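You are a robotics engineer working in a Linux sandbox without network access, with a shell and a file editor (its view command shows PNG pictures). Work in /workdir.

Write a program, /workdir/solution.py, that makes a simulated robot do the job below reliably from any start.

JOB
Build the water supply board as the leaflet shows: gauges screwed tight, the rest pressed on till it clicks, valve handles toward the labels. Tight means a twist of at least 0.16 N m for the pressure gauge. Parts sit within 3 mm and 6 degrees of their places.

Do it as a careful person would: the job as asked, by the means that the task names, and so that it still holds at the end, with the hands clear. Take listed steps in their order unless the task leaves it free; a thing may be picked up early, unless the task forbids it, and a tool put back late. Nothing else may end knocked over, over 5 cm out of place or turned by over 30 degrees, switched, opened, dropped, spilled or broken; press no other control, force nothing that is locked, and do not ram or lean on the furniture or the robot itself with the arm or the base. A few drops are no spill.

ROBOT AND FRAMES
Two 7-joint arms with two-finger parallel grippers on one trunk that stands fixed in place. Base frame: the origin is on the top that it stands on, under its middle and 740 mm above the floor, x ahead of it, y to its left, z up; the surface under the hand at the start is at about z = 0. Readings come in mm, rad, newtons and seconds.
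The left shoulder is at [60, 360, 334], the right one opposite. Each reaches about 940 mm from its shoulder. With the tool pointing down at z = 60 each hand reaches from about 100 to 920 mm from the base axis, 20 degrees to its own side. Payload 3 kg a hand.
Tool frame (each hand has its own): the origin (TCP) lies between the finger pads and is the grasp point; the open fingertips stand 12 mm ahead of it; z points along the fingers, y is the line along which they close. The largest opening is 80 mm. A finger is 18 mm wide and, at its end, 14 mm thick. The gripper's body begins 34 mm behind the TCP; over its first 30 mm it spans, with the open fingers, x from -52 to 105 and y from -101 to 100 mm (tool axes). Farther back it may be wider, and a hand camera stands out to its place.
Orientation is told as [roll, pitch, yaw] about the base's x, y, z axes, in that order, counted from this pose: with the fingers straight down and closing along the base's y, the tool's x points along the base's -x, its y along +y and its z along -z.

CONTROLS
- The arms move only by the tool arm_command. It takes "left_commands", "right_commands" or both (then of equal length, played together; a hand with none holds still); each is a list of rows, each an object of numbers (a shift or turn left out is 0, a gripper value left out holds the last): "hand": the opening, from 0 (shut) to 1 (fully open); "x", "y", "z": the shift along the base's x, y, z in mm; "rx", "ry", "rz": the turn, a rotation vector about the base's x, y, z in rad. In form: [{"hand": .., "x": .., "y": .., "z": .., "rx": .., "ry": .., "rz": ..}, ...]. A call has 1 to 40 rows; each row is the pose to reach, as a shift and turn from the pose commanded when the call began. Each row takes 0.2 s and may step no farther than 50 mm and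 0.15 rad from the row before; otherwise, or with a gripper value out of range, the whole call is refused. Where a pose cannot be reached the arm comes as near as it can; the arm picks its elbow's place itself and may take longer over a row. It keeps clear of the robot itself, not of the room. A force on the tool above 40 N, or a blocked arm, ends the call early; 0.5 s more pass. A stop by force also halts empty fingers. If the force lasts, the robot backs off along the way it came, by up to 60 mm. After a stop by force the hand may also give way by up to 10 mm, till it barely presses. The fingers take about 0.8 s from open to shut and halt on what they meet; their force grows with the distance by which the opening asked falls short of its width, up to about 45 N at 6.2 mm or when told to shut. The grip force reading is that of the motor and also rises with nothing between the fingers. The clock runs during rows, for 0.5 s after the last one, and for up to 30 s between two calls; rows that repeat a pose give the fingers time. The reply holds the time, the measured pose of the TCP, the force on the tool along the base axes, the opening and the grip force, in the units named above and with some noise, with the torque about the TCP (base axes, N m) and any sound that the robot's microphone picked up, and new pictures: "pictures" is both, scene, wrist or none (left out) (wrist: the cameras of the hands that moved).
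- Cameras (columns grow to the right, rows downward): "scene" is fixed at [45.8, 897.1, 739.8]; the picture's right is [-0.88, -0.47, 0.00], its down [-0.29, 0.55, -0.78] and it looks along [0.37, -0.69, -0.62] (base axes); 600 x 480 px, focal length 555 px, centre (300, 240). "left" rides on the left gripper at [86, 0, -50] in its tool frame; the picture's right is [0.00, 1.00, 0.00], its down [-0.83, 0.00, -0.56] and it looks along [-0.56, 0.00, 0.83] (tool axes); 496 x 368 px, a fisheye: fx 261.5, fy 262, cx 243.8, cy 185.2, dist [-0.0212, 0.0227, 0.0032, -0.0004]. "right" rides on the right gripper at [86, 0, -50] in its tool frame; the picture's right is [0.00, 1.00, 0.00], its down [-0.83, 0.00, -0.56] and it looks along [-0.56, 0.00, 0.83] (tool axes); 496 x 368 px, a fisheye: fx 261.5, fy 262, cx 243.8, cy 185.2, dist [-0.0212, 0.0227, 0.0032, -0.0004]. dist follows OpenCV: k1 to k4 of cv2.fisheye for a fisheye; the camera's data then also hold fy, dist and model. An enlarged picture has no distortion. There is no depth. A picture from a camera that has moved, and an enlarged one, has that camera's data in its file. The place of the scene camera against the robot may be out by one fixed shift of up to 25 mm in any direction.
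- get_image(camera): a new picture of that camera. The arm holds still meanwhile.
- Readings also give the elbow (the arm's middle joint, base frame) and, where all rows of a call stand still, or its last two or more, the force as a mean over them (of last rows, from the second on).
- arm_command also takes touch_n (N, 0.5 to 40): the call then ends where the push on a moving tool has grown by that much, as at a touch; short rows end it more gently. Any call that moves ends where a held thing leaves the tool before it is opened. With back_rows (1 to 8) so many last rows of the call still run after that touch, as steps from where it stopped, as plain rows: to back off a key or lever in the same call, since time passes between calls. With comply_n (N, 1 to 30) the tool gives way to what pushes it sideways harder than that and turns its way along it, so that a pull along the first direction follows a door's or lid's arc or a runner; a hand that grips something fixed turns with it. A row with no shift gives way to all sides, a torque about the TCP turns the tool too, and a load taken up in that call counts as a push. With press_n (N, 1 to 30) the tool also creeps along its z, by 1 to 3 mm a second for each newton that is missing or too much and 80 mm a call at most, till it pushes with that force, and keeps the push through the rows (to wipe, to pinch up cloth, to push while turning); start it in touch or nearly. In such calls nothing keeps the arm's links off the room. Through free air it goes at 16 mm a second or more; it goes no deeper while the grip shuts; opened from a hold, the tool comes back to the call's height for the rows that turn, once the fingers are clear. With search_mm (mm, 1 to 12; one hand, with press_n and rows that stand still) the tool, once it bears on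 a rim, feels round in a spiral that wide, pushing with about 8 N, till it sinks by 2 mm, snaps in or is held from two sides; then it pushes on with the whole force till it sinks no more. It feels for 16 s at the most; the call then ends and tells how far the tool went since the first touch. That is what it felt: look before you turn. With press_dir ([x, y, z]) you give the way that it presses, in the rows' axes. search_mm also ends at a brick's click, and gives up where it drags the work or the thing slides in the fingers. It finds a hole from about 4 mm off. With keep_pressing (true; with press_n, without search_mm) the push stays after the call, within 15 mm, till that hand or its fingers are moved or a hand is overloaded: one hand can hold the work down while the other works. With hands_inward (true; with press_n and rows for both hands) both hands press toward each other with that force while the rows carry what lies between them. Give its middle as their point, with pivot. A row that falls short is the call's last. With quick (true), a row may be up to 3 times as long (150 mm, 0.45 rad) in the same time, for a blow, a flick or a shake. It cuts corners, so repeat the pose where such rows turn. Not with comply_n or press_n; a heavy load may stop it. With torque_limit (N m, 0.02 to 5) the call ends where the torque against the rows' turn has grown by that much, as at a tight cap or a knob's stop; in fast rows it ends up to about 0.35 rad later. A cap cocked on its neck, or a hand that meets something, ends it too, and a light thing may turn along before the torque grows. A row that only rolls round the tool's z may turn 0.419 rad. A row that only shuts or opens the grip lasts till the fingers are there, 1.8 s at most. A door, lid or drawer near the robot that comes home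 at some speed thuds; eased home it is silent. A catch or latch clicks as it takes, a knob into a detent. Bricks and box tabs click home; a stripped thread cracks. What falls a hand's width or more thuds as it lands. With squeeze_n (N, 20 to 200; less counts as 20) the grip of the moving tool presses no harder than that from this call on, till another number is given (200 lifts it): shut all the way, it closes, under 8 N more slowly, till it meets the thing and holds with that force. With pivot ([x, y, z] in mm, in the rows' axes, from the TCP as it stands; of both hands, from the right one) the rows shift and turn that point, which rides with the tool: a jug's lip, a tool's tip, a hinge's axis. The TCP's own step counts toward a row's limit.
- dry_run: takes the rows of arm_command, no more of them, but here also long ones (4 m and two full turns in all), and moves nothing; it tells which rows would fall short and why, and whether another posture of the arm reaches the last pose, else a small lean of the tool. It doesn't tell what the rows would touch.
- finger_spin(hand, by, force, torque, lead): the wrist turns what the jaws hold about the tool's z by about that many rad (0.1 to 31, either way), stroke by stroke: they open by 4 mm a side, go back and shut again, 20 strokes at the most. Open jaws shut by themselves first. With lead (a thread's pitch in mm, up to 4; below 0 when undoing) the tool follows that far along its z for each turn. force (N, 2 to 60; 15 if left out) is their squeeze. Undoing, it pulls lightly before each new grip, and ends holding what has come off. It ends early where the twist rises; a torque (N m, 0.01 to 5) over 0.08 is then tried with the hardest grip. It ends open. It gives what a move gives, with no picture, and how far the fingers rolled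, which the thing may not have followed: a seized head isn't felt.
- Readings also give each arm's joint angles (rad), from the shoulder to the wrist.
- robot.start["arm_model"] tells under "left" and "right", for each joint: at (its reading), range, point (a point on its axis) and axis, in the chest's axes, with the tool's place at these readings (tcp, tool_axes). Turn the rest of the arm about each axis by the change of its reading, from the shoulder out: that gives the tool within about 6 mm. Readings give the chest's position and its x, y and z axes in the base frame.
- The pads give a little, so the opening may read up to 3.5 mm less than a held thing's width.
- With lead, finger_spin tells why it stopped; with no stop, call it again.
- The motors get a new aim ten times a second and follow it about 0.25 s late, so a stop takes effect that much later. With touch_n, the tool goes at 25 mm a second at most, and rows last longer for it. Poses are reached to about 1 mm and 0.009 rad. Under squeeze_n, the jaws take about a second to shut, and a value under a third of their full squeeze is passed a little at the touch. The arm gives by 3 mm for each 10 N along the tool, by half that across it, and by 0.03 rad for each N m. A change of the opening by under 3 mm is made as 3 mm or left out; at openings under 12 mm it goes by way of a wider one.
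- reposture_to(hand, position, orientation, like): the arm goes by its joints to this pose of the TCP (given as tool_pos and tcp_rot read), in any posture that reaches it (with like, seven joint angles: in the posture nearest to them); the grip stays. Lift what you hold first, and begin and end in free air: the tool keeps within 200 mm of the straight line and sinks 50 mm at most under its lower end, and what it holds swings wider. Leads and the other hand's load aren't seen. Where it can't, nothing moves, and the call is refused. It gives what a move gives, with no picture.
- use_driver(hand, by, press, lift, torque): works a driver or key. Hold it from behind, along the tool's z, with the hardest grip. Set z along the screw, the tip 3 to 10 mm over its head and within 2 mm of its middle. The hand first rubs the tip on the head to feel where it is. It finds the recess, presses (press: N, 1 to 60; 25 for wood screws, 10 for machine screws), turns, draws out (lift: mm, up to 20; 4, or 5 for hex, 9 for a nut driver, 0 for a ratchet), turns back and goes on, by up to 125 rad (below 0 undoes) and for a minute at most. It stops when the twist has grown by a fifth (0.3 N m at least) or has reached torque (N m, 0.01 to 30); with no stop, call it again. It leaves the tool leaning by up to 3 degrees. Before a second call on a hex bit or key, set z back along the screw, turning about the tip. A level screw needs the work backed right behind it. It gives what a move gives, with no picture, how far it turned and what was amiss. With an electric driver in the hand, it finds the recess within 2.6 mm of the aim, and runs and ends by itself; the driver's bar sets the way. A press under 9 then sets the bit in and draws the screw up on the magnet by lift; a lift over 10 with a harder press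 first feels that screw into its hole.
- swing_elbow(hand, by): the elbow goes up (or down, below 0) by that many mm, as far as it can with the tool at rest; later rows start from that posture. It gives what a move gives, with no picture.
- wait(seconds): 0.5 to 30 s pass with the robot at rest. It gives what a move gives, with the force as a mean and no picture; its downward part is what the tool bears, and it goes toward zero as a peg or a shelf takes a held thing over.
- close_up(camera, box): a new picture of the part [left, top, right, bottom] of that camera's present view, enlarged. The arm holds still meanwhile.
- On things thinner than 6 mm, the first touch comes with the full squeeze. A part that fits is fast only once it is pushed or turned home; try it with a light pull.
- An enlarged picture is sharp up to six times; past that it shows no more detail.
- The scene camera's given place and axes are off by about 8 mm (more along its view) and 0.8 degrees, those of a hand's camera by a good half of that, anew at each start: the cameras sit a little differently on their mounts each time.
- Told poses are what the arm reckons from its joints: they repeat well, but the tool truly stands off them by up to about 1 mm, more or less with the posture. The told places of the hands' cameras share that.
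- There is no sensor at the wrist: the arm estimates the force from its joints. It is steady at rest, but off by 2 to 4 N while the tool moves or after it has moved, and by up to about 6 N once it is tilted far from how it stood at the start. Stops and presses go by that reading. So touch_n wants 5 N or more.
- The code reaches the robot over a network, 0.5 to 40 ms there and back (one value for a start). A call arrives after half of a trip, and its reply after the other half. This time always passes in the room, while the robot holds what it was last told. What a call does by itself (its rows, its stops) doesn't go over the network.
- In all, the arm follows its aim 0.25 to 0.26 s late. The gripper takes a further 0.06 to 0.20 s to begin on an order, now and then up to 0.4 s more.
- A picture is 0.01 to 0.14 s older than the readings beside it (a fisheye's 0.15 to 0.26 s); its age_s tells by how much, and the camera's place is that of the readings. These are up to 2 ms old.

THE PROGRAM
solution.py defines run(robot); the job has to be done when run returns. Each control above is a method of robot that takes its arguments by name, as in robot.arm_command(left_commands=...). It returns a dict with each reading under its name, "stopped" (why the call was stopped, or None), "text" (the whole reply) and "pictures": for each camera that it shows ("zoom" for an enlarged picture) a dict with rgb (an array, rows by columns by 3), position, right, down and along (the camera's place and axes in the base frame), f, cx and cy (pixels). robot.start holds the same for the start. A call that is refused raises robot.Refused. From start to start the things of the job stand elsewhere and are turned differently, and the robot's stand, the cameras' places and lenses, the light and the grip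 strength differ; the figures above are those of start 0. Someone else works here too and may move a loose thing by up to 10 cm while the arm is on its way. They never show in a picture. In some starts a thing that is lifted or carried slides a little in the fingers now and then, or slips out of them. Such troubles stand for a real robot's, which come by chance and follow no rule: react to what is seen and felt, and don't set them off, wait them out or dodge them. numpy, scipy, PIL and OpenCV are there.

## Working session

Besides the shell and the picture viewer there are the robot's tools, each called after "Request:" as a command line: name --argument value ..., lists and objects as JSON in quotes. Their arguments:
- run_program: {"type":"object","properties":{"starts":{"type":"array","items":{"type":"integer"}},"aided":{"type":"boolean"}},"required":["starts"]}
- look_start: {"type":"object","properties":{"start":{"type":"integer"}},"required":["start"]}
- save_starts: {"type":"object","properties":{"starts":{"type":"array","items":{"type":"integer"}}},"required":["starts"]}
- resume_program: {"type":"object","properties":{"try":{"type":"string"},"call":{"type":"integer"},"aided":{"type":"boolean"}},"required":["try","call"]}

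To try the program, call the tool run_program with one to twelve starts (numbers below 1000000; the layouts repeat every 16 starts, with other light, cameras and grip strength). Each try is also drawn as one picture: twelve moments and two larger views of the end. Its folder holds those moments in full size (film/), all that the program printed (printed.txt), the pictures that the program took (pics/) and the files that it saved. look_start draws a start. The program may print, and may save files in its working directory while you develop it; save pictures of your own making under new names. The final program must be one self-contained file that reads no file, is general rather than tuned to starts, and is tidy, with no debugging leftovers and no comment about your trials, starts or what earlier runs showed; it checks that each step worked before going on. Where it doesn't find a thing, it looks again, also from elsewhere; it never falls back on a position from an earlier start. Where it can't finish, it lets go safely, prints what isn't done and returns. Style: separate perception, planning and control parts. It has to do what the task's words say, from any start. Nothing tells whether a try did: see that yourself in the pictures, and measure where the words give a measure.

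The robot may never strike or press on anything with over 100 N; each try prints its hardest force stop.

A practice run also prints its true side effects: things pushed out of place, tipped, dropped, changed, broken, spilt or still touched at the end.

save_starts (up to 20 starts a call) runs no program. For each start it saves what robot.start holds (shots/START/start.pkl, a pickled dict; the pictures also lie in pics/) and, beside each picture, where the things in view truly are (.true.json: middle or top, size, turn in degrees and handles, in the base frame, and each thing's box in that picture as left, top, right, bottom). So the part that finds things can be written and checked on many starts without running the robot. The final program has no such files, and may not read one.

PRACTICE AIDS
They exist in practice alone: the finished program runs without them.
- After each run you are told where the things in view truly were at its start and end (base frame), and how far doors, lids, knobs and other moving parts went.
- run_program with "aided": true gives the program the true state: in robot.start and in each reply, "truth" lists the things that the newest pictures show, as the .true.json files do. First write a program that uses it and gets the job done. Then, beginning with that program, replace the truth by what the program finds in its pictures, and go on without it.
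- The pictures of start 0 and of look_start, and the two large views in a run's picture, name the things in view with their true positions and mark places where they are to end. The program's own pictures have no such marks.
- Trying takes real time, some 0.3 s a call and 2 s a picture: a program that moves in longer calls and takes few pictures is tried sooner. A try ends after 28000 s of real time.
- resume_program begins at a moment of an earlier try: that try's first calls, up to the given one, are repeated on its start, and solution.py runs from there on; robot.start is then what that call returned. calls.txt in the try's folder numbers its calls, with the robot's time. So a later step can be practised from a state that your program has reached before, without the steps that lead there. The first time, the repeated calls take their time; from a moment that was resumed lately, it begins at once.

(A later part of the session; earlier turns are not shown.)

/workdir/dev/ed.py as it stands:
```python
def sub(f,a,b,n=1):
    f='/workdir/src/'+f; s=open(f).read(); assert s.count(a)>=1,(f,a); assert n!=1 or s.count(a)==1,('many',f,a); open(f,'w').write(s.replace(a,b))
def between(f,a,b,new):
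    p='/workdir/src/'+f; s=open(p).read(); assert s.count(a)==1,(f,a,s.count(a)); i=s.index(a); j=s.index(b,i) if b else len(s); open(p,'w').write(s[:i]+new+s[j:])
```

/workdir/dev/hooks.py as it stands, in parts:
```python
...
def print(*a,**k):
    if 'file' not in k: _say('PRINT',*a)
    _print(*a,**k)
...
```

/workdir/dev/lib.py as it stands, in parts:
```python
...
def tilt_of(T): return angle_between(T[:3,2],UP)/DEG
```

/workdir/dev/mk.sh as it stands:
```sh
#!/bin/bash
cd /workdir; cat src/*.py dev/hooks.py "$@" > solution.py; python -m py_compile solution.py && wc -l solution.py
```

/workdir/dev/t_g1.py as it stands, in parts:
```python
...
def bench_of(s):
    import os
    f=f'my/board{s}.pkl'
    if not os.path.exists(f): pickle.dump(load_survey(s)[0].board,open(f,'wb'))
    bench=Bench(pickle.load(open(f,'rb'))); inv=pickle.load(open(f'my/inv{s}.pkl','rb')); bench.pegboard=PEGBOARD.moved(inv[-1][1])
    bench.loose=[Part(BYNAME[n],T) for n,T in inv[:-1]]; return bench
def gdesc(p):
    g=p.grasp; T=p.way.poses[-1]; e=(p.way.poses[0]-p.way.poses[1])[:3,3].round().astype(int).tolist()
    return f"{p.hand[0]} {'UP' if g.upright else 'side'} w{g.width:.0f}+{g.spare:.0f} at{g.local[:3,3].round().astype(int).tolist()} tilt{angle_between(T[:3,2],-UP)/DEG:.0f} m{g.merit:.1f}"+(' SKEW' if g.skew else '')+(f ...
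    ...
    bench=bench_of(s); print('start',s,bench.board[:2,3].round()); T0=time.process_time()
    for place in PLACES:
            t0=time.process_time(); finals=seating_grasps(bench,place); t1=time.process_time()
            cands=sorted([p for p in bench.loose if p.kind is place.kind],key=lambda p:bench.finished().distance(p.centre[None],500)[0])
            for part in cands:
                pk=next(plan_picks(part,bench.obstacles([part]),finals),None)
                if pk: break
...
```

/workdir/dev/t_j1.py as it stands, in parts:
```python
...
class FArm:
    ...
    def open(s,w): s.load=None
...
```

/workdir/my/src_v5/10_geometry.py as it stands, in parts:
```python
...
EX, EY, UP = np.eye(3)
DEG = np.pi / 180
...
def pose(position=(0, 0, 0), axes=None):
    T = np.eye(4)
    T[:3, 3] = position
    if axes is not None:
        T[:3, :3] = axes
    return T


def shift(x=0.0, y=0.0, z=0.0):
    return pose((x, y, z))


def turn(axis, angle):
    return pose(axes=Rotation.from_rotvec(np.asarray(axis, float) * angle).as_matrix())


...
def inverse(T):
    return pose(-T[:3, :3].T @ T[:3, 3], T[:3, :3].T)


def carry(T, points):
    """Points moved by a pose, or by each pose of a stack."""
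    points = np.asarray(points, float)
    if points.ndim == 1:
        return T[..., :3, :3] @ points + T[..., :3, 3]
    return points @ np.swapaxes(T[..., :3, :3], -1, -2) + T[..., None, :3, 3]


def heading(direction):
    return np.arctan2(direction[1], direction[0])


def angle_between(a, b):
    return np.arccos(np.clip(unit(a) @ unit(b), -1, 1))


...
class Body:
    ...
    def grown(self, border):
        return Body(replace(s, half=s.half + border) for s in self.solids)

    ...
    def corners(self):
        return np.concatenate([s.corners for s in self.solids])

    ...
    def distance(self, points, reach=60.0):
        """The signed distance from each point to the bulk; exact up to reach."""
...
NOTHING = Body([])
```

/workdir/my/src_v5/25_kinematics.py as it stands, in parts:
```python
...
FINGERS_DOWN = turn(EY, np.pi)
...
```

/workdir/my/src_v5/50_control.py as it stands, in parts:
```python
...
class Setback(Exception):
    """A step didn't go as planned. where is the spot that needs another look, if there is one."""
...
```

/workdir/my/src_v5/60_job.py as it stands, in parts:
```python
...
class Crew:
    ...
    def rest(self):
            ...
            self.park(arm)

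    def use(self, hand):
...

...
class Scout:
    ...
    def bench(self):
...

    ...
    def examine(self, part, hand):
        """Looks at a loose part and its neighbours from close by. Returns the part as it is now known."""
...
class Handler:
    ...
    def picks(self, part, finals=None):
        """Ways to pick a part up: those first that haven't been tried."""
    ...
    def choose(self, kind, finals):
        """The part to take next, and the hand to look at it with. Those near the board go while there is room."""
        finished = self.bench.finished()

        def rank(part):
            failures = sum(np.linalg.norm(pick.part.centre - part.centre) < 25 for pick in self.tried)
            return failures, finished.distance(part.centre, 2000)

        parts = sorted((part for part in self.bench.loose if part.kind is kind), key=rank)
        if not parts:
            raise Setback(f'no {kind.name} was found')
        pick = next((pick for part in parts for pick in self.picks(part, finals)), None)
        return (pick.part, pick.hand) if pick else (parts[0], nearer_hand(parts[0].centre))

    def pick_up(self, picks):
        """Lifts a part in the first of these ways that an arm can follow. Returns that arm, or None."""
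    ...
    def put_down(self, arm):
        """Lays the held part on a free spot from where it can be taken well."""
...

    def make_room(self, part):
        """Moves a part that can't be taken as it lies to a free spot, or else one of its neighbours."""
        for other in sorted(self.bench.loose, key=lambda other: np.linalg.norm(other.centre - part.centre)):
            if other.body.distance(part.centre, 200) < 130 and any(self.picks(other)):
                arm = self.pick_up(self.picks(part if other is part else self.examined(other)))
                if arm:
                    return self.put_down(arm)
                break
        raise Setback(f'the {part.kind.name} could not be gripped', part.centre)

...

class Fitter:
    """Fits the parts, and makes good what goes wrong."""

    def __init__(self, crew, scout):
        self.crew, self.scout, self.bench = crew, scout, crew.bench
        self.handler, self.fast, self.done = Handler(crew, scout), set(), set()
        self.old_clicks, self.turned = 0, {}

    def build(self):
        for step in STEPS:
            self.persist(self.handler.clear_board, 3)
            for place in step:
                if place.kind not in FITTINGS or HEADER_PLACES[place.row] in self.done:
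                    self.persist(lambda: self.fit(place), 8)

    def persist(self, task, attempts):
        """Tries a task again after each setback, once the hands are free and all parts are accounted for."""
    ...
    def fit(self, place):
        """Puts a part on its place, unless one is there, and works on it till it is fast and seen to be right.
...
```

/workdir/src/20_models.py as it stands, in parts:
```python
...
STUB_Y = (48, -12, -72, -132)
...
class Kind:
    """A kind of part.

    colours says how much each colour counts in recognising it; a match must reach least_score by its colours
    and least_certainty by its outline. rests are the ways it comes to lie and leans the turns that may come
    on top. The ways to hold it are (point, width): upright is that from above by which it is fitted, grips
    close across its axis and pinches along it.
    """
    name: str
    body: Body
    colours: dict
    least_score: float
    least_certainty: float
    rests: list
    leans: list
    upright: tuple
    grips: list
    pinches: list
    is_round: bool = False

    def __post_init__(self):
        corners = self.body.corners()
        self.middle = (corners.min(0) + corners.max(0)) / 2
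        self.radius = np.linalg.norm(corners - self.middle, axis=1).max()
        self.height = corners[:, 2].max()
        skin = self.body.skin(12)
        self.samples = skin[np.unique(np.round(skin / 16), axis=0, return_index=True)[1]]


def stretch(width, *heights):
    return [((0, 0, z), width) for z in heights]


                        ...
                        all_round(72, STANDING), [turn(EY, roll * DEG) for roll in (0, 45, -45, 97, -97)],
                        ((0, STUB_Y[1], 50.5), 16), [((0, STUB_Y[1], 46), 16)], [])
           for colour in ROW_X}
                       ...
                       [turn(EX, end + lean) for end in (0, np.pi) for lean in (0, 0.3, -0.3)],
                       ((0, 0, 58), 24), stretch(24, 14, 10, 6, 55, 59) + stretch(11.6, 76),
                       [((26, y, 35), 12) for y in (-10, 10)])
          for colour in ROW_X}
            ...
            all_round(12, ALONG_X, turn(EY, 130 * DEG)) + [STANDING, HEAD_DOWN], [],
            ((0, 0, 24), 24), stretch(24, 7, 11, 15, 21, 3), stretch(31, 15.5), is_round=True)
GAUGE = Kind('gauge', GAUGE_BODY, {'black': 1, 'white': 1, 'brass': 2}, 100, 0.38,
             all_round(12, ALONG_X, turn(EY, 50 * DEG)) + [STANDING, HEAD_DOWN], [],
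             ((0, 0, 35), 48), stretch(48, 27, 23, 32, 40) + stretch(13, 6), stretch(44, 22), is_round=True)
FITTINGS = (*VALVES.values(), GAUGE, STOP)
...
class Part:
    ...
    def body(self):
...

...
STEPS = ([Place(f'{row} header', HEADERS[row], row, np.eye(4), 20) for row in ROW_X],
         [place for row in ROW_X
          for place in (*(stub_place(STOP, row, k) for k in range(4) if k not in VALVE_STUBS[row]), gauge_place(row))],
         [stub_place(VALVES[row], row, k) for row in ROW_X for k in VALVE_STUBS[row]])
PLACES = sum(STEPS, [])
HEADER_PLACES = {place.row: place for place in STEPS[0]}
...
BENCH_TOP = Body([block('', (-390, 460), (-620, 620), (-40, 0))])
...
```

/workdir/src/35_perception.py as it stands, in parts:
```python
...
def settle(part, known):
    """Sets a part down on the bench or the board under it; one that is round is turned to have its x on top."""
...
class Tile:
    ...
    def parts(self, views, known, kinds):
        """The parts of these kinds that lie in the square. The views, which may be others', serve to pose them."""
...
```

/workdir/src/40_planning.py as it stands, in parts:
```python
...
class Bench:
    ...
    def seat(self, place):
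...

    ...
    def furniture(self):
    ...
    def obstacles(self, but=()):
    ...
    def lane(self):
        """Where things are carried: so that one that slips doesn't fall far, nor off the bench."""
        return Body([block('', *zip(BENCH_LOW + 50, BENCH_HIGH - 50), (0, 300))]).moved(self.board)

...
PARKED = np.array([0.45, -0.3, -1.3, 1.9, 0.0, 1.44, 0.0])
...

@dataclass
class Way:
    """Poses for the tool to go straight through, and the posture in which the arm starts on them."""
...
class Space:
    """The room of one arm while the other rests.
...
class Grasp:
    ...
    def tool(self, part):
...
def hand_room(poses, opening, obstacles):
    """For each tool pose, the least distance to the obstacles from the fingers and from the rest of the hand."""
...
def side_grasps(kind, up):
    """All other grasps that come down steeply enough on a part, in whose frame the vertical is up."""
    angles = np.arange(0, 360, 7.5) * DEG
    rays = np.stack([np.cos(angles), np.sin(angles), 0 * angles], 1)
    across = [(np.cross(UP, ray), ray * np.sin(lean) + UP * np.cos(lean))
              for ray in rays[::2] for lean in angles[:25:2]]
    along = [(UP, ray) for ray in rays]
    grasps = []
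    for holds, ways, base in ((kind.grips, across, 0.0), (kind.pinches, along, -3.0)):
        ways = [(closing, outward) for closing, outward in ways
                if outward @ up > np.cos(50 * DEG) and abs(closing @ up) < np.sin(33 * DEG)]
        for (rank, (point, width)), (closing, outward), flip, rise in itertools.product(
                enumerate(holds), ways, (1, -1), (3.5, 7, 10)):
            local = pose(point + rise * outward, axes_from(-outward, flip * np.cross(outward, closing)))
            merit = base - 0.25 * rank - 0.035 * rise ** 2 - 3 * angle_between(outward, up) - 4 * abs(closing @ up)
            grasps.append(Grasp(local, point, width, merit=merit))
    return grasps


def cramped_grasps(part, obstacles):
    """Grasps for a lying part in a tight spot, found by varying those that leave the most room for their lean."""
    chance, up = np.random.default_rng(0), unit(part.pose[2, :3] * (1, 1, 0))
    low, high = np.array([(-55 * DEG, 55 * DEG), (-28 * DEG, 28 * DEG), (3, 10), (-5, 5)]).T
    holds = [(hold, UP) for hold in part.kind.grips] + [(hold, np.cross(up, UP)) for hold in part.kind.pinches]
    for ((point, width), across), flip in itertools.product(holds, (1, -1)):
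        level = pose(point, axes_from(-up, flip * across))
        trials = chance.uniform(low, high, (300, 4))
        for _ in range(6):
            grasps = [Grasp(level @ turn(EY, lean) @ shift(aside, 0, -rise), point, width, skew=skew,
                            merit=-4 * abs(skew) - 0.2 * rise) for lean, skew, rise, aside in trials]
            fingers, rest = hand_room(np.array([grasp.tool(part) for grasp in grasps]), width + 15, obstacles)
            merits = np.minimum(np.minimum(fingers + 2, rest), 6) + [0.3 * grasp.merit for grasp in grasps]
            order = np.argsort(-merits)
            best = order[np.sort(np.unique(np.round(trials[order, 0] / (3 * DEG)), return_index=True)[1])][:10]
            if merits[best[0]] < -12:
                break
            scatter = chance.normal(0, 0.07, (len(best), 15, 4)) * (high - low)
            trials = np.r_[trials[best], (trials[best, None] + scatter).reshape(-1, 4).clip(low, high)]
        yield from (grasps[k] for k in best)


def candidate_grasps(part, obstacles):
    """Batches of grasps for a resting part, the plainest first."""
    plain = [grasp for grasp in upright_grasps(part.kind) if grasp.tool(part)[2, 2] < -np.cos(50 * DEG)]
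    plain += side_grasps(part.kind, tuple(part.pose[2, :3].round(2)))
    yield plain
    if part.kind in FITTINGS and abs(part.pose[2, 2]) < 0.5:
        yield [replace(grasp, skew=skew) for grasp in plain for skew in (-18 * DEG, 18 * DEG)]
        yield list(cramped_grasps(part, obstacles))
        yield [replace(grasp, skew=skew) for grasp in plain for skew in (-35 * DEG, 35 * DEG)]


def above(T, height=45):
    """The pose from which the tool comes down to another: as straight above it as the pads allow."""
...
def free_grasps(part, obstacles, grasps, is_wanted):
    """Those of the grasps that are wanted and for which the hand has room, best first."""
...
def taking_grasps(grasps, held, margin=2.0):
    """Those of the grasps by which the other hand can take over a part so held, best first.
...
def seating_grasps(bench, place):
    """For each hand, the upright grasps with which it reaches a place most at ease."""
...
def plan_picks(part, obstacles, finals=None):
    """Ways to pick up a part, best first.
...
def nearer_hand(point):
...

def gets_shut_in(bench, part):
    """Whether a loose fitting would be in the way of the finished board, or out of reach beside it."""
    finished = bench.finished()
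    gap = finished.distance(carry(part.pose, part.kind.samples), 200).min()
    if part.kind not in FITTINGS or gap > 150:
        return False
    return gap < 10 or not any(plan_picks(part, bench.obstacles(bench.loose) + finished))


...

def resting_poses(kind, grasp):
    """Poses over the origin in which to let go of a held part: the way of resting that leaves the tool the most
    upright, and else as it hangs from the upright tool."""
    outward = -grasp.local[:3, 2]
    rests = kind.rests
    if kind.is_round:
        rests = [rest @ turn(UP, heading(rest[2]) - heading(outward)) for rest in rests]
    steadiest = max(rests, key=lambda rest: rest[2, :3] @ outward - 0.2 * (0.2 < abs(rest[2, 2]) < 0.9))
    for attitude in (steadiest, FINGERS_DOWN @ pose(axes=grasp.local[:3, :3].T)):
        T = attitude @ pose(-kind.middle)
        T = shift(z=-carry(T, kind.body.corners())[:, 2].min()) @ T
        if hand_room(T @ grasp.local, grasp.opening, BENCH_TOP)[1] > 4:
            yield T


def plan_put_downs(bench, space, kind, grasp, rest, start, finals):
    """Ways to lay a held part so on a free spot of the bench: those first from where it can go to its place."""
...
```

```bash
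cd /workdir; python - <<'E'
exec(open('/workdir/dev/ed.py').read())
between('40_planning.py','def gets_shut_in(','@dataclass\nclass Meeting','''@lru_cache(maxsize=256)
def gets_shut_in(bench, part):
    """Whether a loose fitting would be in the way of the finished board, or hard to reach beside it."""
    finished = bench.finished()
    gap = finished.distance(carry(part.pose, part.kind.samples), 200).min()
    if part.kind not in FITTINGS or gap > 150:
        return False
    return gap < 10 or not any(plan_picks(part, bench.obstacles(bench.loose) + (finished + bench.furniture()).grown(6)))


''')
sub('60_job.py',"""        pick = next((pick for part in parts for pick in self.picks(part, finals)), None)
        return (pick.part, pick.hand) if pick else (parts[0], nearer_hand(parts[0].centre))
""","""        for part in parts:
            for pick in self.picks(part, finals):
                return part, pick.hand
        part = next(filter(self.first_to_move, parts), parts[0])
        return part, nearer_hand(part.centre)
""")
between('60_job.py','    def make_room(','class Fitter','''    def first_to_move(self, part):
        """The part itself if it can be gripped; else the nearest neighbour that can, unless that is no use."""
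        if not any(plan_picks(part, self.bench.obstacles(self.bench.loose))):
            return None
        near = [other for other in self.bench.loose if other.body.distance(part.centre, 200) < 130]
        near.sort(key=lambda other: np.linalg.norm(other.centre - part.centre))
        return next((other for other in near if any(self.picks(other))), None)

    def make_room(self, part):
        """Moves a part that can't be taken as it lies to a free spot, or else one of its neighbours."""
        first = self.first_to_move(part)
        arm = first and self.pick_up(self.picks(part if first is part else self.examined(first)))
        if not arm:
            raise Setback(f'the {part.kind.name} could not be gripped', part.centre)
        self.put_down(arm)

    def examined(self, part):
        return self.scout.examine(part, nearer_hand(part.centre))

    def clear_board(self):
        """Moves aside the fittings that would be in the way, or out of reach, once the board is full."""
        for _ in range(10):
            part = next((part for part in self.bench.loose
                         if gets_shut_in(self.bench, part) and self.first_to_move(part)), None)
            if part is None:
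                return
            part = self.examined(part)
            if gets_shut_in(self.bench, part):
                self.make_room(part)


''')
sub('60_job.py',"""        for step in STEPS:
            self.persist(self.handler.clear_board, 3)
            for place in step:
                if place.kind not in FITTINGS or HEADER_PLACES[place.row] in self.done:
                    self.persist(lambda: self.fit(place), 8)
""","""        for place in PLACES:
            if place.kind not in FITTINGS or HEADER_PLACES[place.row] in self.done:
                self.persist(self.handler.clear_board, 4)
                self.persist(lambda: self.fit(place), 8)
""")
E
cat dev/sumj.sh; export OMP_NUM_THREADS=1 OPENBLAS_NUM_THREADS=1; (timeout 570 python dev/t_j1.py 0 1 2 3 4 5 6 7 > my/ga.txt 2>&1 & timeout 570 python dev/t_j1.py 8 9 10 11 12 13 14 15 > my/gb.txt 2>&1; wait); bash dev/sumj.sh my/ga.txt my/gb.txt
```

```text
cat "$@" | grep -B1 "put at\|Setback\|done\|Error" | grep -v "cost\|^--" | sed 's/  */ /g' | awk '/put at/{printf " ->%s\n",substr($0,8);next} /pick/{printf "%s",$0;next}{print}' | cut -c1-120
 pick gauge [475 3] l UP w48+12 at[0, 0, 35] tilt0 m21.8 -> [636. 505. 23.]
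 pick end stop [523 184] r side w31+12 at[7, -8, 16] tilt42 m4.7 SKEW -> [ 409. -515. 13.]
 pick gauge [604 272] l side w48+12 at[-1, 2, 30] tilt30 m9.8 -> [636. 505. 23.]
start 0 done 12 t 19
 pick blue valve [ 472 -101] r side w24+12 at[0, -7, 55] tilt13 m8.2 -> [ 589. -526. 14.]
 pick gauge [178 29] r side w48+12 at[4, 0, 27] tilt0 m11.3 e[64, 64, 65] -> [ 409. -481. 23.]
 pick blue valve [ 17 190] l side w24+12 at[2, -7, 62] tilt49 m1.9 e[90, 0, 65] -> [592. 405. 38.]
start 1 done 12 t 35
 pick end stop [454 5] r side w31+12 at[10, 3, 16] tilt34 m6.0 SKEW -> [ 540. -576. 12.]
 pick red header [ 228 -474] r side w16+12 at[-3, -12, 52] tilt30 m8.5 -> [ 360. -576. 32.]
 pick blue valve [250 310] r side w24+12 at[2, -7, 12] tilt13 m6.8 e[90, 0, 65] -> [ 405. -532. 15.]
start 2 done 12 t 28
 pick gauge [481 30] l UP w48+12 at[0, 0, 35] tilt0 m20.9 -> [678. 317. 22.]
start 3 done 12 t 17
 pick blue valve [206 370] r side w12+12 at[24, -17, 35] tilt29 m1.7 e[64, -64, 65] -> [ 408. -483. 14.]
start 4 done 12 t 16
 pick end stop [655 360] l side w24+12 at[7, 0, 23] tilt22 m7.2 e[0, 90, 65] -> [635. 516. 12.]
 pick gauge [151 526] l side w48+12 at[2, 0, 30] tilt30 m9.8 e[90, 0, 65] -> [590. 516. 22.]
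start 5 done 12 t 31
 pick end stop [137 242] r side w31+12 at[7, -7, 16] tilt45 m1.7 e[90, 0, 65] -> [ 410. -482. 12.]
start 6 done 12 t 23
 pick blue valve [468 121] r side w12+12 at[0, 10, 79] tilt8 m3.9 -> [ 634. -427. 16.]
 pick end stop [466 187] l side w24+12 at[4, 0, 3] tilt2 m6.3 SKEW -> [636. 416. 13.]
 pick red valve [147 242] r side w12+12 at[2, -9, 79] tilt19 m3.6 e[90, 0, 65] -> [ 455. -382. 16.]
 pick red valve [560 251] l side w12+12 at[2, 9, 79] tilt19 m3.5 e[0, 90, 65] -> [636. 416. 16.]
start 7 done 12 t 39
 pick gauge [464 -8] l UP w48+12 at[0, 0, 35] tilt0 m21.8 -> [140. -21. 22.]
 pick red valve [475 107] l side w24+12 at[0, 3, 5] tilt5 m10.2 -> [635. 511. 15.]
 pick end stop [517 216] r side w31+12 at[8, 2, 16] tilt42 m5.9 SKEW -> [ 455. -465. 13.]
 pick end stop [118 170] r side w31+7 at[3, 0, 16] tilt8 m5.0 e[64, -64, 65] -> [ 455. -332. 13.]
start 8 done 12 t 42
 pick gauge [469 93] l side w44+12 at[4, 0, 22] tilt0 m8.3 -> [635. 406. 23.]
 pick end stop [511 -6] l side w31+12 at[6, 2, 16] tilt41 m6.1 SKEW -> [635. 318. 12.]
 pick end stop [585 192] l side w31+12 at[7, -1, 16] tilt10 m4.3 -> [590. 273. 12.]
 pick blue valve [723 242] l side w24+12 at[1, -3, 14] tilt3 m11.1 -> [140. 7. 14.]
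 pick red valve [148 230] r side w24+12 at[1, 3, 55] tilt4 m9.8 e[90, 0, 65] -> [ 410. -481. 14.]
start 9 done 12 t 43
 pick gauge [422 -19] r UP w48+12 at[0, 0, 35] tilt0 m21.8 -> [ 539. -577. 22.]
 pick end stop [ 80 222] r side w24+7 at[9, -2, 14] tilt28 m-1.7 e[64, -64, 65] -> [ 404. -532. 12.]
start 10 done 12 t 19
 pick gauge [480 -9] r UP w48+12 at[0, 0, 35] tilt0 m21.0 -> [ 677. -428. 22.]
 pick gauge [457 161] l UP w48+12 at[0, 0, 35] tilt0 m21.8 -> [681. 415. 22.]
 pick blue valve [464 304] r side w24+12 at[1, 3, 14] tilt4 m11.0 -> [ 587. -516. 15.]
 pick end stop [523 202] r side w31+12 at[10, 4, 16] tilt43 m6.8 SKEW -> [ 452. -515. 12.]
start 11 done 12 t 26
 pick blue valve [464 96] l side w12+12 at[0, 3, 77] tilt2 m9.8 -> [682. 604. 15.]
 pick gauge [ 82 507] l side w48+12 at[-5, -1, 32] tilt45 m7.7 e[64, 64, 65] -> [ 52. 606. 20.]
 pick gauge [312 617] l UP w48+12 at[0, 0, 35] tilt0 m21.8 -> [ 408. -238. 23.]
 pick gauge [ 52 606] l side w48+12 at[-2, -1, 29] tilt5 m11.1 e[0, 0, 40] -> [ 52. 606. 20.]
 pick gauge [ 52 606] l side w48+12 at[-2, -1, 29] tilt5 m11.1 e[0, 0, 40] -> [ 52. 606. 20.]
 pick gauge [ 52 606] l side w48+12 at[-2, -1, 29] tilt5 m11.1 e[-170, 0, 45] -> [547. 604. 20.]
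 pick gauge [547 604] l side w48+12 at[-2, -1, 29] tilt5 m11.1 -> [457. 605. 20.]
 pick gauge [457 605] l side w48+12 at[-2, -1, 29] tilt5 m11.1 -> [412. 605. 20.]
Setback: no gauge could be gripped.
 pick gauge [412 605] l side w48+12 at[-2, -1, 29] tilt5 m11.1 -> [367. 605. 20.]
 pick gauge [367 605] l side w48+12 at[-2, -1, 29] tilt5 m11.1 -> [457. 605. 20.]
 pick gauge [457 605] l side w48+12 at[-2, -1, 29] tilt5 m11.1 -> [412. 605. 20.]
 pick gauge [412 605] l side w48+12 at[-2, -1, 29] tilt5 m11.1 -> [367. 605. 20.]
 pick gauge [367 605] l side w48+12 at[-2, -1, 29] tilt5 m11.1 -> [457. 605. 20.]
Setback: no gauge could be gripped.
start 12 done 11 t 171
 pick gauge [485 -9] l side w13+12 at[4, 0, 6] tilt0 m10.3 -> [680. 316. 23.]
 pick blue header [ 199 -505] r side w16+12 at[0, -13, 49] tilt15 m10.5 e[-120, -120, 45] -> [ 320. -615. 32.]
start 13 done 12 t 18
 pick end stop [518 62] l side w31+12 at[9, -3, 16] tilt43 m6.9 SKEW -> [636. 316. 12.]
 pick gauge [589 161] l side w48+12 at[-1, 2, 30] tilt30 m9.8 e[64, 64, 65] -> [636. 316. 22.]
 pick blue valve [ 11 192] l side w12+12 at[35, -15, 35] tilt46 m-1.1 SKEW -> [ 51. 140. 15.]
start 14 done 12 t 27
 pick blue valve [517 529] l side w24+12 at[1, -3, 14] tilt4 m11.0 -> [141. 12. 15.]
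start 15 done 12 t 19
```

```bash
cd /workdir; grep -n -A42 "^start 12 \[" my/gb.txt | cut -c1-150
```

```text
135:start 12 [330.  95.]
136-     pick blue valve [464  96] l side w12+12 at[0, 3, 77] tilt2 m9.8
137-        put at [682. 604.  15.]
138-     pick blue header [ 446 -314] r UP w16+12 at[0, -12, 50] tilt0 m21.8
139-  blue header right cost 2.3 t 3
140-     pick red header [ 253 -174] l UP w16+12 at[0, -12, 50] tilt0 m21.8
141-  red header left cost 2.3 t 3
142-     pick end stop [339 464] l side w24+12 at[7, 0, 9] tilt15 m8.6
143-  end stop on stub 2 of the blue header right cost 2.4 t 5
144-     pick gauge [ 82 507] l side w48+12 at[-5, -1, 32] tilt45 m7.7 e[64, 64, 65]
145-        put at [ 52. 606.  20.]
146-     pick gauge [312 617] l UP w48+12 at[0, 0, 35] tilt0 m21.8
147-        put at [ 408. -238.   23.]
148-     pick gauge [ 408 -238] r UP w48+12 at[0, 0, 35] tilt0 m21.8
149-  gauge on the blue header right cost 2.5 t 22
150-     pick end stop [535 559] l side w24+12 at[3, 0, 6] tilt10 m10.5
151-  end stop on stub 2 of the red header right cost 2.3 t 23
152-     pick end stop [393 596] l side w24+12 at[7, 0, 9] tilt13 m9.1
153-  end stop on stub 4 of the red header right cost 2.3 t 24
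154-     pick gauge [ 52 606] l side w48+12 at[-2, -1, 29] tilt5 m11.1 e[0, 0, 40]
155-        put at [ 52. 606.  20.]
156-     pick gauge [ 52 606] l side w48+12 at[-2, -1, 29] tilt5 m11.1 e[0, 0, 40]
157-        put at [ 52. 606.  20.]
158-     pick gauge [ 52 606] l side w48+12 at[-2, -1, 29] tilt5 m11.1 e[-170, 0, 45]
159-        put at [547. 604.  20.]
160-     pick gauge [547 604] l side w48+12 at[-2, -1, 29] tilt5 m11.1
161-        put at [457. 605.  20.]
162-     pick gauge [457 605] l side w48+12 at[-2, -1, 29] tilt5 m11.1
163-        put at [412. 605.  20.]
164-Setback: no gauge could be gripped.
165-     pick gauge [412 605] l side w48+12 at[-2, -1, 29] tilt5 m11.1
166-        put at [367. 605.  20.]
167-     pick gauge [367 605] l side w48+12 at[-2, -1, 29] tilt5 m11.1
168-        put at [457. 605.  20.]
169-     pick gauge [457 605] l side w48+12 at[-2, -1, 29] tilt5 m11.1
170-        put at [412. 605.  20.]
171-     pick gauge [412 605] l side w48+12 at[-2, -1, 29] tilt5 m11.1
172-        put at [367. 605.  20.]
173-     pick gauge [367 605] l side w48+12 at[-2, -1, 29] tilt5 m11.1
174-        put at [457. 605.  20.]
175-Setback: no gauge could be gripped.
176-     pick blue valve [426 452] l side w12+12 at[28, 13, 35] tilt16 m6.9
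177-  blue valve on stub 1 of the blue header right cost 2.5 t 165
```

```bash
cd /workdir; cat > dev/t_c9.py <<'E'
import sys; A=sys.argv[1:]; sys.argv=sys.argv[:1]; __name__='x'
exec(open('/workdir/dev/t_g1.py').read())
b=bench_of(12); b.loose=[]; b.fitted={p:Part(p.kind,b.seat(p)) for p in PLACES[:6]}
finals=seating_grasps(b,PLACES[6]); print({h:len(f) for h,f in finals.items()})
for spot in ((450,605),(450,-300),(200,-100)):
  for tilt in (50,90,130):
    out=[]
    for yaw in range(0,360,45):
        R=turn(UP,yaw*DEG)@turn(EY,tilt*DEG)@pose(-GAUGE.middle); T=shift(*spot,-carry(R,GAUGE.body.corners())[:,2].min())@R
        p=settle(Part(GAUGE,T),NOTHING); pk=next(plan_picks(p,b.obstacles(),finals),None)
        out.append('-' if pk is None else pk.hand[0]+('U' if pk.grasp.upright else 's')+str(round(angle_between(pk.way.poses[-1][:3,2],-UP)/DEG)))
    print(spot,tilt,*out)
E
python dev/t_c9.py; grep -h "gauge" runs/03[01]_start*/log.txt | grep -o "tilt [0-9]*/[0-9]*" | awk -F/ '{print int($2/5+0.5)*5}' | sort -n | uniq -c
```

```text
{'left': 24, 'right': 24}
(450, 605) 50 - - - - - - - -
(450, 605) 90 ls0 ls0 ls0 ls0 ls0 ls0 ls0 ls0
(450, 605) 130 ls5 ls5 ls5 ls5 ls5 ls5 ls5 ls5
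(450, -300) 50 - - - - - - - -
(450, -300) 90 rs0 rs0 rs0 rs0 ls0 ls0 ls0 rs0
(450, -300) 130 rs5 ls5 rs5 rs5 rs5 rs5 rs5 rs5
(200, -100) 50 - - - - - - - -
(200, -100) 90 ls0 ls0 ls15 ls15 ls0 rs21 ls15 ls21
(200, -100) 130 ls5 ls5 ls5 ls23 ls5 ls5 ls12 ls26
    188 0
      2 40
      2 50
     18 90
     11 180
```

```bash
cd /workdir; cat > dev/t_c10.py <<'E'
import sys; A=sys.argv[1:]; sys.argv=sys.argv[:1]; __name__='x'
exec(open('/workdir/dev/t_g1.py').read())
b=bench_of(12); b.loose=[]; b.fitted={p:Part(p.kind,b.seat(p)) for p in PLACES[:6]}
finals=seating_grasps(b,PLACES[6])
R=turn(EY,50*DEG)@pose(-GAUGE.middle); T=shift(450,-300,-carry(R,GAUGE.body.corners())[:,2].min())@R
p=settle(Part(GAUGE,T),NOTHING); O=b.obstacles().near(p.centre,330)
gs=next(candidate_grasps(p,O)); print(len(gs))
ok=[g for g in gs if not g.upright and taking_grasps(finals['left'],g)]
print(len(ok), sorted({(g.point[2],round(angle_between(-g.local[:3,2],UP)/DEG)) for g in ok}))
fr=list(free_grasps(p,O,ok,lambda g:True)); print(len(fr))
for g in ok[:2000]:
    if g.point[2]==27 and abs(g.local[1,3])<0.1:
        T=g.tool(p); print(g.local[:3,3].round(1),T[:3,0].round(1),hand_room(T,g.opening,O).round(1),hand_room(T,g.opening+6-g.spare,p.body).round(1),hand_room(np.array([above(T,h) for h in (12,26,45)]),g.opening,O+p.body).round(1).tolist())
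E
python dev/t_c10.py; grep -H "gauge" runs/03[01]_start*/log.txt | grep "tilt [0-9]*/[45][0-9]" | cut -c1-200
```

```text
1201
15 [(6, 90)]
0
runs/030_start6/log.txt: 452   620  1171    = <gauge [403, 118, 21] t40> err[-0.2  0.4  1. ] tilt 40/40 c0.58
runs/030_start6/log.txt: 459   630  1178     recheck right <gauge [403, 118, 21] t40> = None err[-0.4 -0.5  0.7] tilt 40/40 #36 s0.72 d[-0.1 -0.9 -0.2] r[-0.  -0.  -0.4]
runs/031_start12/log.txt: 600   949  1655    = <gauge [453, -238, 19] t50> err[0.1 1.3 1. ] tilt 50/50 c0.65
runs/031_start12/log.txt: 607   958  1662     recheck right <gauge [453, -238, 19] t50> = None err[0.3 0.1 0.7] tilt 50/50 #60 s0.75 d[ 0.2 -1.2 -0.3] r[-0.  -0.   0.6]
```

```bash
cd /workdir; python - <<'E'
exec(open('/workdir/dev/ed.py').read())
sub('40_planning.py',"if grasp.tool(part)[2, 2] < -np.cos(50 * DEG)]","if grasp.tool(part)[2, 2] < -np.cos(56 * DEG)]")
between('40_planning.py','def resting_poses(','        T = attitude @ pose(-kind.middle)','''def resting_poses(kind, grasp):
    """Poses over the origin in which to let go of a held part: standing or lying, whichever leaves the tool the
    more upright, and else as it hangs from the upright tool."""
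    outward = -grasp.local[:3, 2]
    rests = [rest for rest in kind.rests if not 0.2 < abs(rest[2, 2]) < 0.9]
    if kind.is_round:
        rests = [rest @ turn(UP, heading(rest[2]) - heading(outward)) for rest in rests]
    for attitude in (max(rests, key=lambda rest: rest[2, :3] @ outward), FINGERS_DOWN @ pose(axes=grasp.local[:3, :3].T)):
''')
E
cat > dev/t_c11.py <<'E'
# every resting attitude in the open: is there a pick that leads to the place, and else a put-down after which there is
import sys; A=sys.argv[1:]; sys.argv=sys.argv[:1]; __name__='x'
exec(open('/workdir/dev/t_g1.py').read())
b=bench_of(int(A[0])); b.loose=[]
for k,tilts in ((2,(0,20,40,50,60,75,90,110,130,150,180)),(3,(0,20,30,40,50,55,60,70,80,90,105,120,140,160,180)),(7,(0,20,40,60,75,94,105,120,150,180))):
  b.fitted={p:Part(p.kind,b.seat(p)) for p in PLACES[:k]}; kind=PLACES[k].kind
  finals=seating_grasps(b,PLACES[k]); print(kind.name,{h:len(f) for h,f in finals.items()})
  for tilt in tilts:
    out=[]
    for spot,yaw,roll in (((450,520),0,104),((450,-400),100,-104),((300,400),200,0),((550,-350),290,60)):
        R=turn(UP,yaw*DEG)@turn(EY,tilt*DEG)@turn(UP,roll*DEG)@pose(-kind.middle); T=shift(*spot,-carry(R,kind.body.corners())[:,2].min())@R
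        p=settle(Part(kind,T),NOTHING); pk=next(plan_picks(p,b.obstacles(),finals),None)
        if pk: out.append(pk.hand[0]+('U' if pk.grasp.upright else 's')+str(round(angle_between(pk.way.poses[-1][:3,2],-UP)/DEG))); continue
        s=''
        for _ in range(3):
            pk=next(plan_picks(p,b.obstacles()),None)
            if not pk: s+='NONE'; break
            g=replace(pk.grasp,skew=0,spare=12)
            w=next((w for rest in resting_poses(kind,g) for w in plan_put_downs(b,Space(pk.hand,b.obstacles(),PARKED,b.lane()),kind,g,rest,p.centre,finals)),None)
            if not w: s+='NOPUT'; break
            p=Part(kind,w.poses[-1]@inverse(g.local)); s+='>%.0f'%tilt_of(p.pose)
            if any(plan_picks(p,b.obstacles(),finals)): s+='ok'; break
        out.append(s)
    print('  ',tilt,*out,flush=True)
E
export OMP_NUM_THREADS=1 OPENBLAS_NUM_THREADS=1; (timeout 570 python dev/t_c11.py 12 > my/a.txt 2>&1 & timeout 570 python dev/t_c11.py 2 > my/b.txt 2>&1; wait); paste my/a.txt my/b.txt | column -t -s$'\t'
```

```text
bash: column: command not found
```

```bash
cd /workdir; paste my/a.txt my/b.txt | expand -t 52
```

```text
end stop {'left': 24, 'right': 24}                  end stop {'left': 24, 'right': 0}
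   0 lU0 rU0 rU0 rU0                                   0 lU0 >0ok lU0 NONE
   20 >0ok lU20 rU20 rU20                              20 lU20 >45ok >0ok NONE
   40 >45ok rU40 >45ok rU40                            40 lU40 >90ok >45ok NONE
   50 >45ok rU50 >45ok rU50                            50 lU50 >90ok >45ok NONE
   60 >90ok >60>60>60 >60>60>60 >60>60>60              60 >60>60>60 >90ok >60>60>60 NONE
   75 >90ok rs30 >90ok ls30                            75 >90ok rs30 >90ok NONE
   90 ls0 rs15 ls0 rs15                                90 >90ok rs30 rs6 NONE
   110 ls40 rs5 rs5 rs5                                110 >90ok rs40 rs5 NONE
   130 ls22 rs5 ls5 rs5                                130 NOPUT rs35 rs10 NONE
   150 ls15 rs0 rs0 rs0                                150 >180ok rs30 rs0 NONE
   180 ls0 rs0 rs0 rs0                                 180 >180ok rs15 rs0 NONE
gauge {'left': 0, 'right': 24}                      gauge {'left': 24, 'right': 24}
   0 >0ok rU0 rU0 rU0                                  0 lU0 rU0 rU0 NONE
   20 >0ok rU20 rU20 rU20                              20 lU20 >0ok rU20 NONE
   30 >0ok rU30 >0ok rU30                              30 lU30 >90ok >0ok NONE
   40 >0ok rU40 >45ok rU40                             40 lU40 >90ok >90ok NONE
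   50 >0ok rU50 >45ok rU50                             50 lU50 >90ok >45ok NONE
   55 >0ok rU55 >45ok rU55                             55 lU55 >90ok >90ok NONE
   60 >90ok >90ok >90ok >90ok                          60 >90ok >90ok >90ok NONE
   70 ls20 >90ok ls20 ls20                             70 ls50 rs35 ls35 NONE
   80 ls10 >90ok ls25 ls25                             80 ls10 rs40 ls18 NONE
   90 ls0 >90ok ls0 ls30                               90 ls0 rs30 ls0 NONE
   105 ls0 >90ok ls0 ls30                              105 ls0 rs30 ls0 NONE
   120 ls0 ls30 ls0 ls30                               120 ls0 rs30 rs0 NONE
   140 ls5 ls20 ls5 ls25                               140 ls5 rs26 rs5 NONE
   160 ls12 ls25 ls10 ls20                             160 ls5 rs35 ls5 NONE
   180 ls0 >180ok ls0 >180ok                           180 ls0 rs15 rs0 NONE
blue valve {'left': 17, 'right': 21}                blue valve {'left': 23, 'right': 12}
   0 lU0 rU0 rU0 rU0                                   0 lU0 rU0 rU0 NONE
   20 lU20 rU20 rU20 rU20                              20 lU20 rU20 rU20 NONE
   40 lU40 rU40 >0ok rU40                              40 lU40 rU40 ls43 NONE
   60 ls34 rs15 ls15 rs15                              60 ls15 rs15 ls15 NONE
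   75 ls1 rs1 ls15 rs0                                 75 ls1 rs15 ls0 NONE
   94 ls4 rs4 ls11 rs4                                 94 ls4 rs11 ls4 NONE
   105 ls1 rs1 ls0 rs0                                 105 ls1 rs15 ls0 NONE
   120 ls1 rs1 ls0 rs0                                 120 ls1 rs15 ls0 NONE
   150 ls0 rs0 rs0 rs0                                 150 ls0 rs16 rs0 NONE
   180 ls0 rs0 rs0 rs0                                 180 ls0 rs0 rs0 NONE
```

```bash
cd /workdir; cat > dev/t_c12.py <<'E'
import sys; A=sys.argv[1:]; sys.argv=sys.argv[:1]; __name__='x'
exec(open('/workdir/dev/t_g1.py').read())
b=bench_of(2); b.loose=[]; k=2
b.fitted={p:Part(p.kind,b.seat(p)) for p in PLACES[:k]}; kind=PLACES[k].kind
finals=seating_grasps(b,PLACES[k])
R=turn(EY,130*DEG)@turn(UP,104*DEG)@pose(-kind.middle); T=shift(450,520,-carry(R,kind.body.corners())[:,2].min())@R
p=settle(Part(kind,T),NOTHING); pk=next(plan_picks(p,b.obstacles())); print(gdesc(pk),p.centre,b.board[:3,3]); g=pk.grasp
for rest in resting_poses(kind,g):
    print(tilt_of(rest),(rest@g.local).round(1),hand_room(rest@g.local,g.opening,BENCH_TOP))
    print(next(plan_put_downs(b,Space(pk.hand,b.obstacles(),PARKED,b.lane()),kind,g,rest,p.centre,finals),None))
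E
python dev/t_c12.py
```

```text
l side w24+12 at[2, 0, 5] tilt5 m11.1 [450.   520.    16.31] [ 279.84 -154.6     0.08]
134.9999999998854 [[-1.   0.   0.   6. ]
 [ 0.   1.   0.   0. ]
 [-0.   0.  -1.  26.3]
 [ 0.   0.   0.   1. ]] [14.29 15.  ]
None
```

```bash
cd /workdir; python - <<'E'
exec(open('/workdir/dev/ed.py').read())
sub('40_planning.py',"BENCH_HIGH - 50), (0, 300))","BENCH_HIGH - 50), (-40, 300))")
E
python dev/t_c12.py | tail -1 | cut -c1-80; export OMP_NUM_THREADS=1 OPENBLAS_NUM_THREADS=1; (timeout 570 python dev/t_j1.py 0 1 2 3 4 5 6 7 > my/ga.txt 2>&1 & timeout 570 python dev/t_j1.py 8 9 10 11 12 13 14 15 > my/gb.txt 2>&1; wait); bash dev/sumj.sh my/ga.txt my/gb.txt
```

```text
       [  0.  ,   0.  ,   0.  ,   1.  ]])], posture=array([ 0.14,  0.24,  0.22, 
 pick gauge [475 3] l UP w48+12 at[0, 0, 35] tilt0 m21.8 -> [636. 505. 23.]
 pick end stop [523 184] r side w31+12 at[7, -8, 16] tilt42 m4.7 SKEW -> [ 409. -515. 13.]
 pick gauge [604 272] l side w48+12 at[-1, 2, 30] tilt30 m9.8 -> [636. 505. 23.]
start 0 done 12 t 18
 pick blue valve [ 472 -101] r side w24+12 at[0, -7, 55] tilt13 m8.2 -> [ 589. -526. 14.]
 pick gauge [178 29] r side w48+12 at[4, 0, 27] tilt0 m11.3 e[64, 64, 65] -> [ 409. -481. 23.]
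 pick blue valve [ 17 190] l side w24+12 at[2, -7, 62] tilt49 m1.9 e[90, 0, 65] -> [592. 405. 38.]
start 1 done 12 t 33
 pick end stop [454 5] r side w31+12 at[10, 3, 16] tilt34 m6.0 SKEW -> [ 540. -576. 12.]
 pick red header [ 228 -474] r side w16+12 at[-3, -12, 52] tilt30 m8.5 -> [ 360. -576. 32.]
 pick blue valve [250 310] r side w24+12 at[2, -7, 12] tilt13 m6.8 e[90, 0, 65] -> [ 405. -532. 15.]
start 2 done 12 t 26
 pick gauge [481 30] l UP w48+12 at[0, 0, 35] tilt0 m20.9 -> [678. 317. 22.]
start 3 done 12 t 16
 pick blue valve [206 370] r side w12+12 at[24, -17, 35] tilt29 m1.7 e[64, -64, 65] -> [ 408. -483. 14.]
start 4 done 12 t 17
 pick end stop [655 360] l side w24+12 at[7, 0, 23] tilt22 m7.2 e[0, 90, 65] -> [635. 516. 12.]
 pick gauge [151 526] l side w48+12 at[2, 0, 30] tilt30 m9.8 e[90, 0, 65] -> [590. 516. 22.]
start 5 done 12 t 31
 pick end stop [137 242] r side w31+12 at[7, -7, 16] tilt45 m1.7 e[90, 0, 65] -> [ 410. -482. 12.]
start 6 done 12 t 23
 pick blue valve [468 121] r side w12+12 at[0, 10, 79] tilt8 m3.9 -> [ 634. -427. 16.]
 pick end stop [466 187] l side w24+12 at[4, 0, 3] tilt2 m6.3 SKEW -> [636. 416. 13.]
 pick red valve [147 242] r side w12+12 at[2, -9, 79] tilt19 m3.6 e[90, 0, 65] -> [ 455. -382. 16.]
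 pick red valve [560 251] l side w12+12 at[2, 9, 79] tilt19 m3.5 e[0, 90, 65] -> [636. 416. 16.]
start 7 done 12 t 42
 pick gauge [464 -8] l UP w48+12 at[0, 0, 35] tilt0 m21.8 -> [140. -21. 22.]
 pick red valve [475 107] l side w24+12 at[0, 3, 5] tilt5 m10.2 -> [635. 511. 15.]
 pick end stop [517 216] r side w31+12 at[8, 2, 16] tilt42 m5.9 SKEW -> [ 455. -465. 13.]
 pick end stop [118 170] r side w31+7 at[3, 0, 16] tilt8 m5.0 e[64, -64, 65] -> [ 455. -332. 13.]
start 8 done 12 t 38
 pick gauge [469 93] l side w44+12 at[4, 0, 22] tilt0 m8.3 -> [635. 406. 23.]
 pick end stop [511 -6] l side w31+12 at[6, 2, 16] tilt41 m6.1 SKEW -> [635. 318. 12.]
 pick end stop [585 192] l side w31+12 at[7, -1, 16] tilt10 m4.3 -> [590. 273. 12.]
 pick blue valve [723 242] l side w24+12 at[1, -3, 14] tilt3 m11.1 -> [140. 7. 14.]
 pick red valve [148 230] r side w24+12 at[1, 3, 55] tilt4 m9.8 e[90, 0, 65] -> [ 410. -481. 14.]
start 9 done 12 t 39
 pick gauge [422 -19] r UP w48+12 at[0, 0, 35] tilt0 m21.8 -> [ 539. -577. 22.]
 pick end stop [ 80 222] r side w24+7 at[9, -2, 14] tilt28 m-1.7 e[64, -64, 65] -> [ 404. -532. 12.]
start 10 done 12 t 19
 pick gauge [480 -9] r UP w48+12 at[0, 0, 35] tilt0 m21.0 -> [ 677. -428. 22.]
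 pick gauge [457 161] l UP w48+12 at[0, 0, 35] tilt0 m21.8 -> [681. 415. 22.]
 pick blue valve [464 304] r side w24+12 at[1, 3, 14] tilt4 m11.0 -> [ 587. -516. 15.]
 pick end stop [523 202] r side w31+12 at[10, 4, 16] tilt43 m6.8 SKEW -> [ 452. -515. 12.]
start 11 done 12 t 27
 pick blue valve [464 96] l side w12+12 at[0, 3, 77] tilt2 m9.8 -> [682. 604. 15.]
 pick gauge [ 82 507] l side w48+12 at[-5, -1, 32] tilt45 m7.7 e[64, 64, 65] -> [ 408. -238. 21.]
start 12 done 12 t 20
 pick gauge [485 -9] l side w13+12 at[4, 0, 6] tilt0 m10.3 -> [680. 316. 23.]
 pick blue header [ 199 -505] r side w16+12 at[0, -13, 49] tilt15 m10.5 e[-120, -120, 45] -> [ 320. -615. 32.]
start 13 done 12 t 19
 pick end stop [518 62] l side w31+12 at[9, -3, 16] tilt43 m6.9 SKEW -> [636. 316. 12.]
 pick gauge [589 161] l side w48+12 at[-1, 2, 30] tilt30 m9.8 e[64, 64, 65] -> [636. 316. 22.]
 pick blue valve [ 11 192] l side w12+12 at[35, -15, 35] tilt46 m-1.1 SKEW -> [ 51. 140. 15.]
start 14 done 12 t 31
 pick blue valve [517 529] l side w24+12 at[1, -3, 14] tilt4 m11.0 -> [141. 12. 15.]
start 15 done 12 t 22
```

```bash
cd /workdir; python - <<'E'
exec(open('/workdir/dev/ed.py').read())
sub('20_models.py','''def stretch(width, *heights):
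    return [((0, 0, z), width) for z in heights]
''','''def stretch(width, *heights, merit=0.0):
    """Ways to hold a part on its axis, each a little worse than the one before."""
    return [((0, 0, z), width, merit - 0.25 * rank) for rank, z in enumerate(heights)]
''')
sub('20_models.py',"""on top. The ways to hold it are (point, width): upright is that from above by which it is fitted, grips
    close across its axis and pinches along it.""","""on top. upright is the point and width of the hold from above by which it is fitted. The other ways to hold
    it are (point, width, merit): grips close across its axis and pinches along it.""")
sub('20_models.py',"[((0, STUB_Y[1], 46), 16)], [])","[((0, STUB_Y[1], 46), 16, 0.0)], [])")
sub('20_models.py',"""stretch(11.6, 76),
                       [((26, y, 35), 12) for y in (-10, 10)])""","""stretch(11.6, 76, merit=-1.25),
                       [((26, y, 35), 12, -3.0) for y in (-10, 10)])""")
sub('20_models.py',"""stretch(24, 7, 11, 15, 21, 3), stretch(31, 15.5), is_round=True)""","""stretch(24, 7, 11, 15) + stretch(24, 21, 3, merit=-3),
            stretch(31, 15.5, merit=-3), is_round=True)""")
sub('20_models.py',"""stretch(48, 27, 23, 32, 40) + stretch(13, 6), stretch(44, 22), is_round=True)""","""stretch(48, 27, 23, 32) + stretch(48, 40, merit=-4) + stretch(13, 6, merit=-6),
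             stretch(44, 22, merit=-3), is_round=True)""")
sub('40_planning.py',"for holds, ways, base in ((kind.grips, across, 0.0), (kind.pinches, along, -3.0)):","for holds, ways in ((kind.grips, across), (kind.pinches, along)):")
sub('40_planning.py',"""        for (rank, (point, width)), (closing, outward), flip, rise in itertools.product(
                enumerate(holds), ways, (1, -1), (3.5, 7, 10)):""","""        for (point, width, merit), (closing, outward), flip, rise in itertools.product(
                holds, ways, (1, -1), (3.5, 7, 10)):""")
sub('40_planning.py',"merit = base - 0.25 * rank - 0.035 * rise ** 2 - 3 * angle_between(outward, up) - 4 * abs(closing @ up)","merit -= 0.035 * rise ** 2 + 3 * angle_between(outward, up) + 4 * abs(closing @ up)")
sub('40_planning.py',"for ((point, width), across), flip in itertools.product(holds, (1, -1)):","for ((point, width, _), across), flip in itertools.product(holds, (1, -1)):")
E
export OMP_NUM_THREADS=1 OPENBLAS_NUM_THREADS=1; (timeout 570 python dev/t_j1.py 0 1 2 3 4 5 6 7 > my/ga.txt 2>&1 & timeout 570 python dev/t_j1.py 8 9 10 11 12 13 14 15 > my/gb.txt 2>&1; wait); bash dev/sumj.sh my/ga.txt my/gb.txt | grep -E "done|Setb|Err|w13"; cat my/ga.txt my/gb.txt | grep -E "pick gauge" | grep -v UP | cut -c1-100;  cat my/ga.txt my/gb.txt | grep -E "pick end stop" | grep -E ", (3|2[0-9]|[0-2])\] tilt" | grep side | cut -c1-100
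```

```text
start 0 done 12 t 20
start 1 done 12 t 34
start 2 done 12 t 27
start 3 done 12 t 16
start 4 done 12 t 17
start 5 done 12 t 27
start 6 done 12 t 28
start 7 done 12 t 53
start 8 done 12 t 42
start 9 done 12 t 40
start 10 done 12 t 17
start 11 done 12 t 23
start 12 done 12 t 18
start 13 done 12 t 23
start 14 done 12 t 40
start 15 done 12 t 28
     pick gauge [604 272] l side w48+12 at[-1, 2, 30] tilt30 m9.8
     pick gauge [178  29] r side w48+12 at[4, 0, 27] tilt0 m11.3 e[64, 64, 65]
     pick gauge [ 409 -481] r side w48+12 at[3, 0, 21] tilt30 m9.3
     pick gauge [517 311] r side w48+12 at[3, 0, 21] tilt30 m5.7
     pick gauge [476 663] l side w48+12 at[3, 0, 21] tilt30 m6.5
     pick gauge [151 526] l side w48+12 at[2, 0, 30] tilt30 m9.8 e[90, 0, 65]
     pick gauge [469  93] l side w44+12 at[4, 0, 22] tilt0 m8.3
     pick gauge [635 406] l side w48+12 at[3, 0, 21] tilt30 m9.3
     pick gauge [ 82 507] l side w48+12 at[-5, -1, 32] tilt45 m7.7 e[64, 64, 65]
     pick gauge [485  -9] r side w48+12 at[3, 0, 25] tilt30 m8.2
     pick gauge [ 500 -526] r side w48+12 at[3, 0, 21] tilt30 m9.3
     pick gauge [589 161] l side w48+12 at[-1, 2, 30] tilt30 m9.8 e[64, 64, 65]
     pick end stop [242 329] l side w24+12 at[7, 0, 0] tilt45 m4.7
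     pick end stop [466 187] l side w24+12 at[4, 0, 3] tilt2 m4.0 SKEW
     pick end stop [454 432] l side w24+12 at[9, -2, 0] tilt25 m-0.0
     pick end stop [412 339] r side w24+12 at[7, 0, 0] tilt45 m1.3 SKEW
     pick end stop [494 362] l side w24+12 at[9, -2, 0] tilt21 m0.6
```

```bash
cd /workdir; cp -r src my/src_v6; bash dev/mk.sh; df -h . | tail -1; du -sh runs
```

```text
2586 solution.py
/dev/vda        252G  5.6G   76G   7% /
3.9G	runs
```

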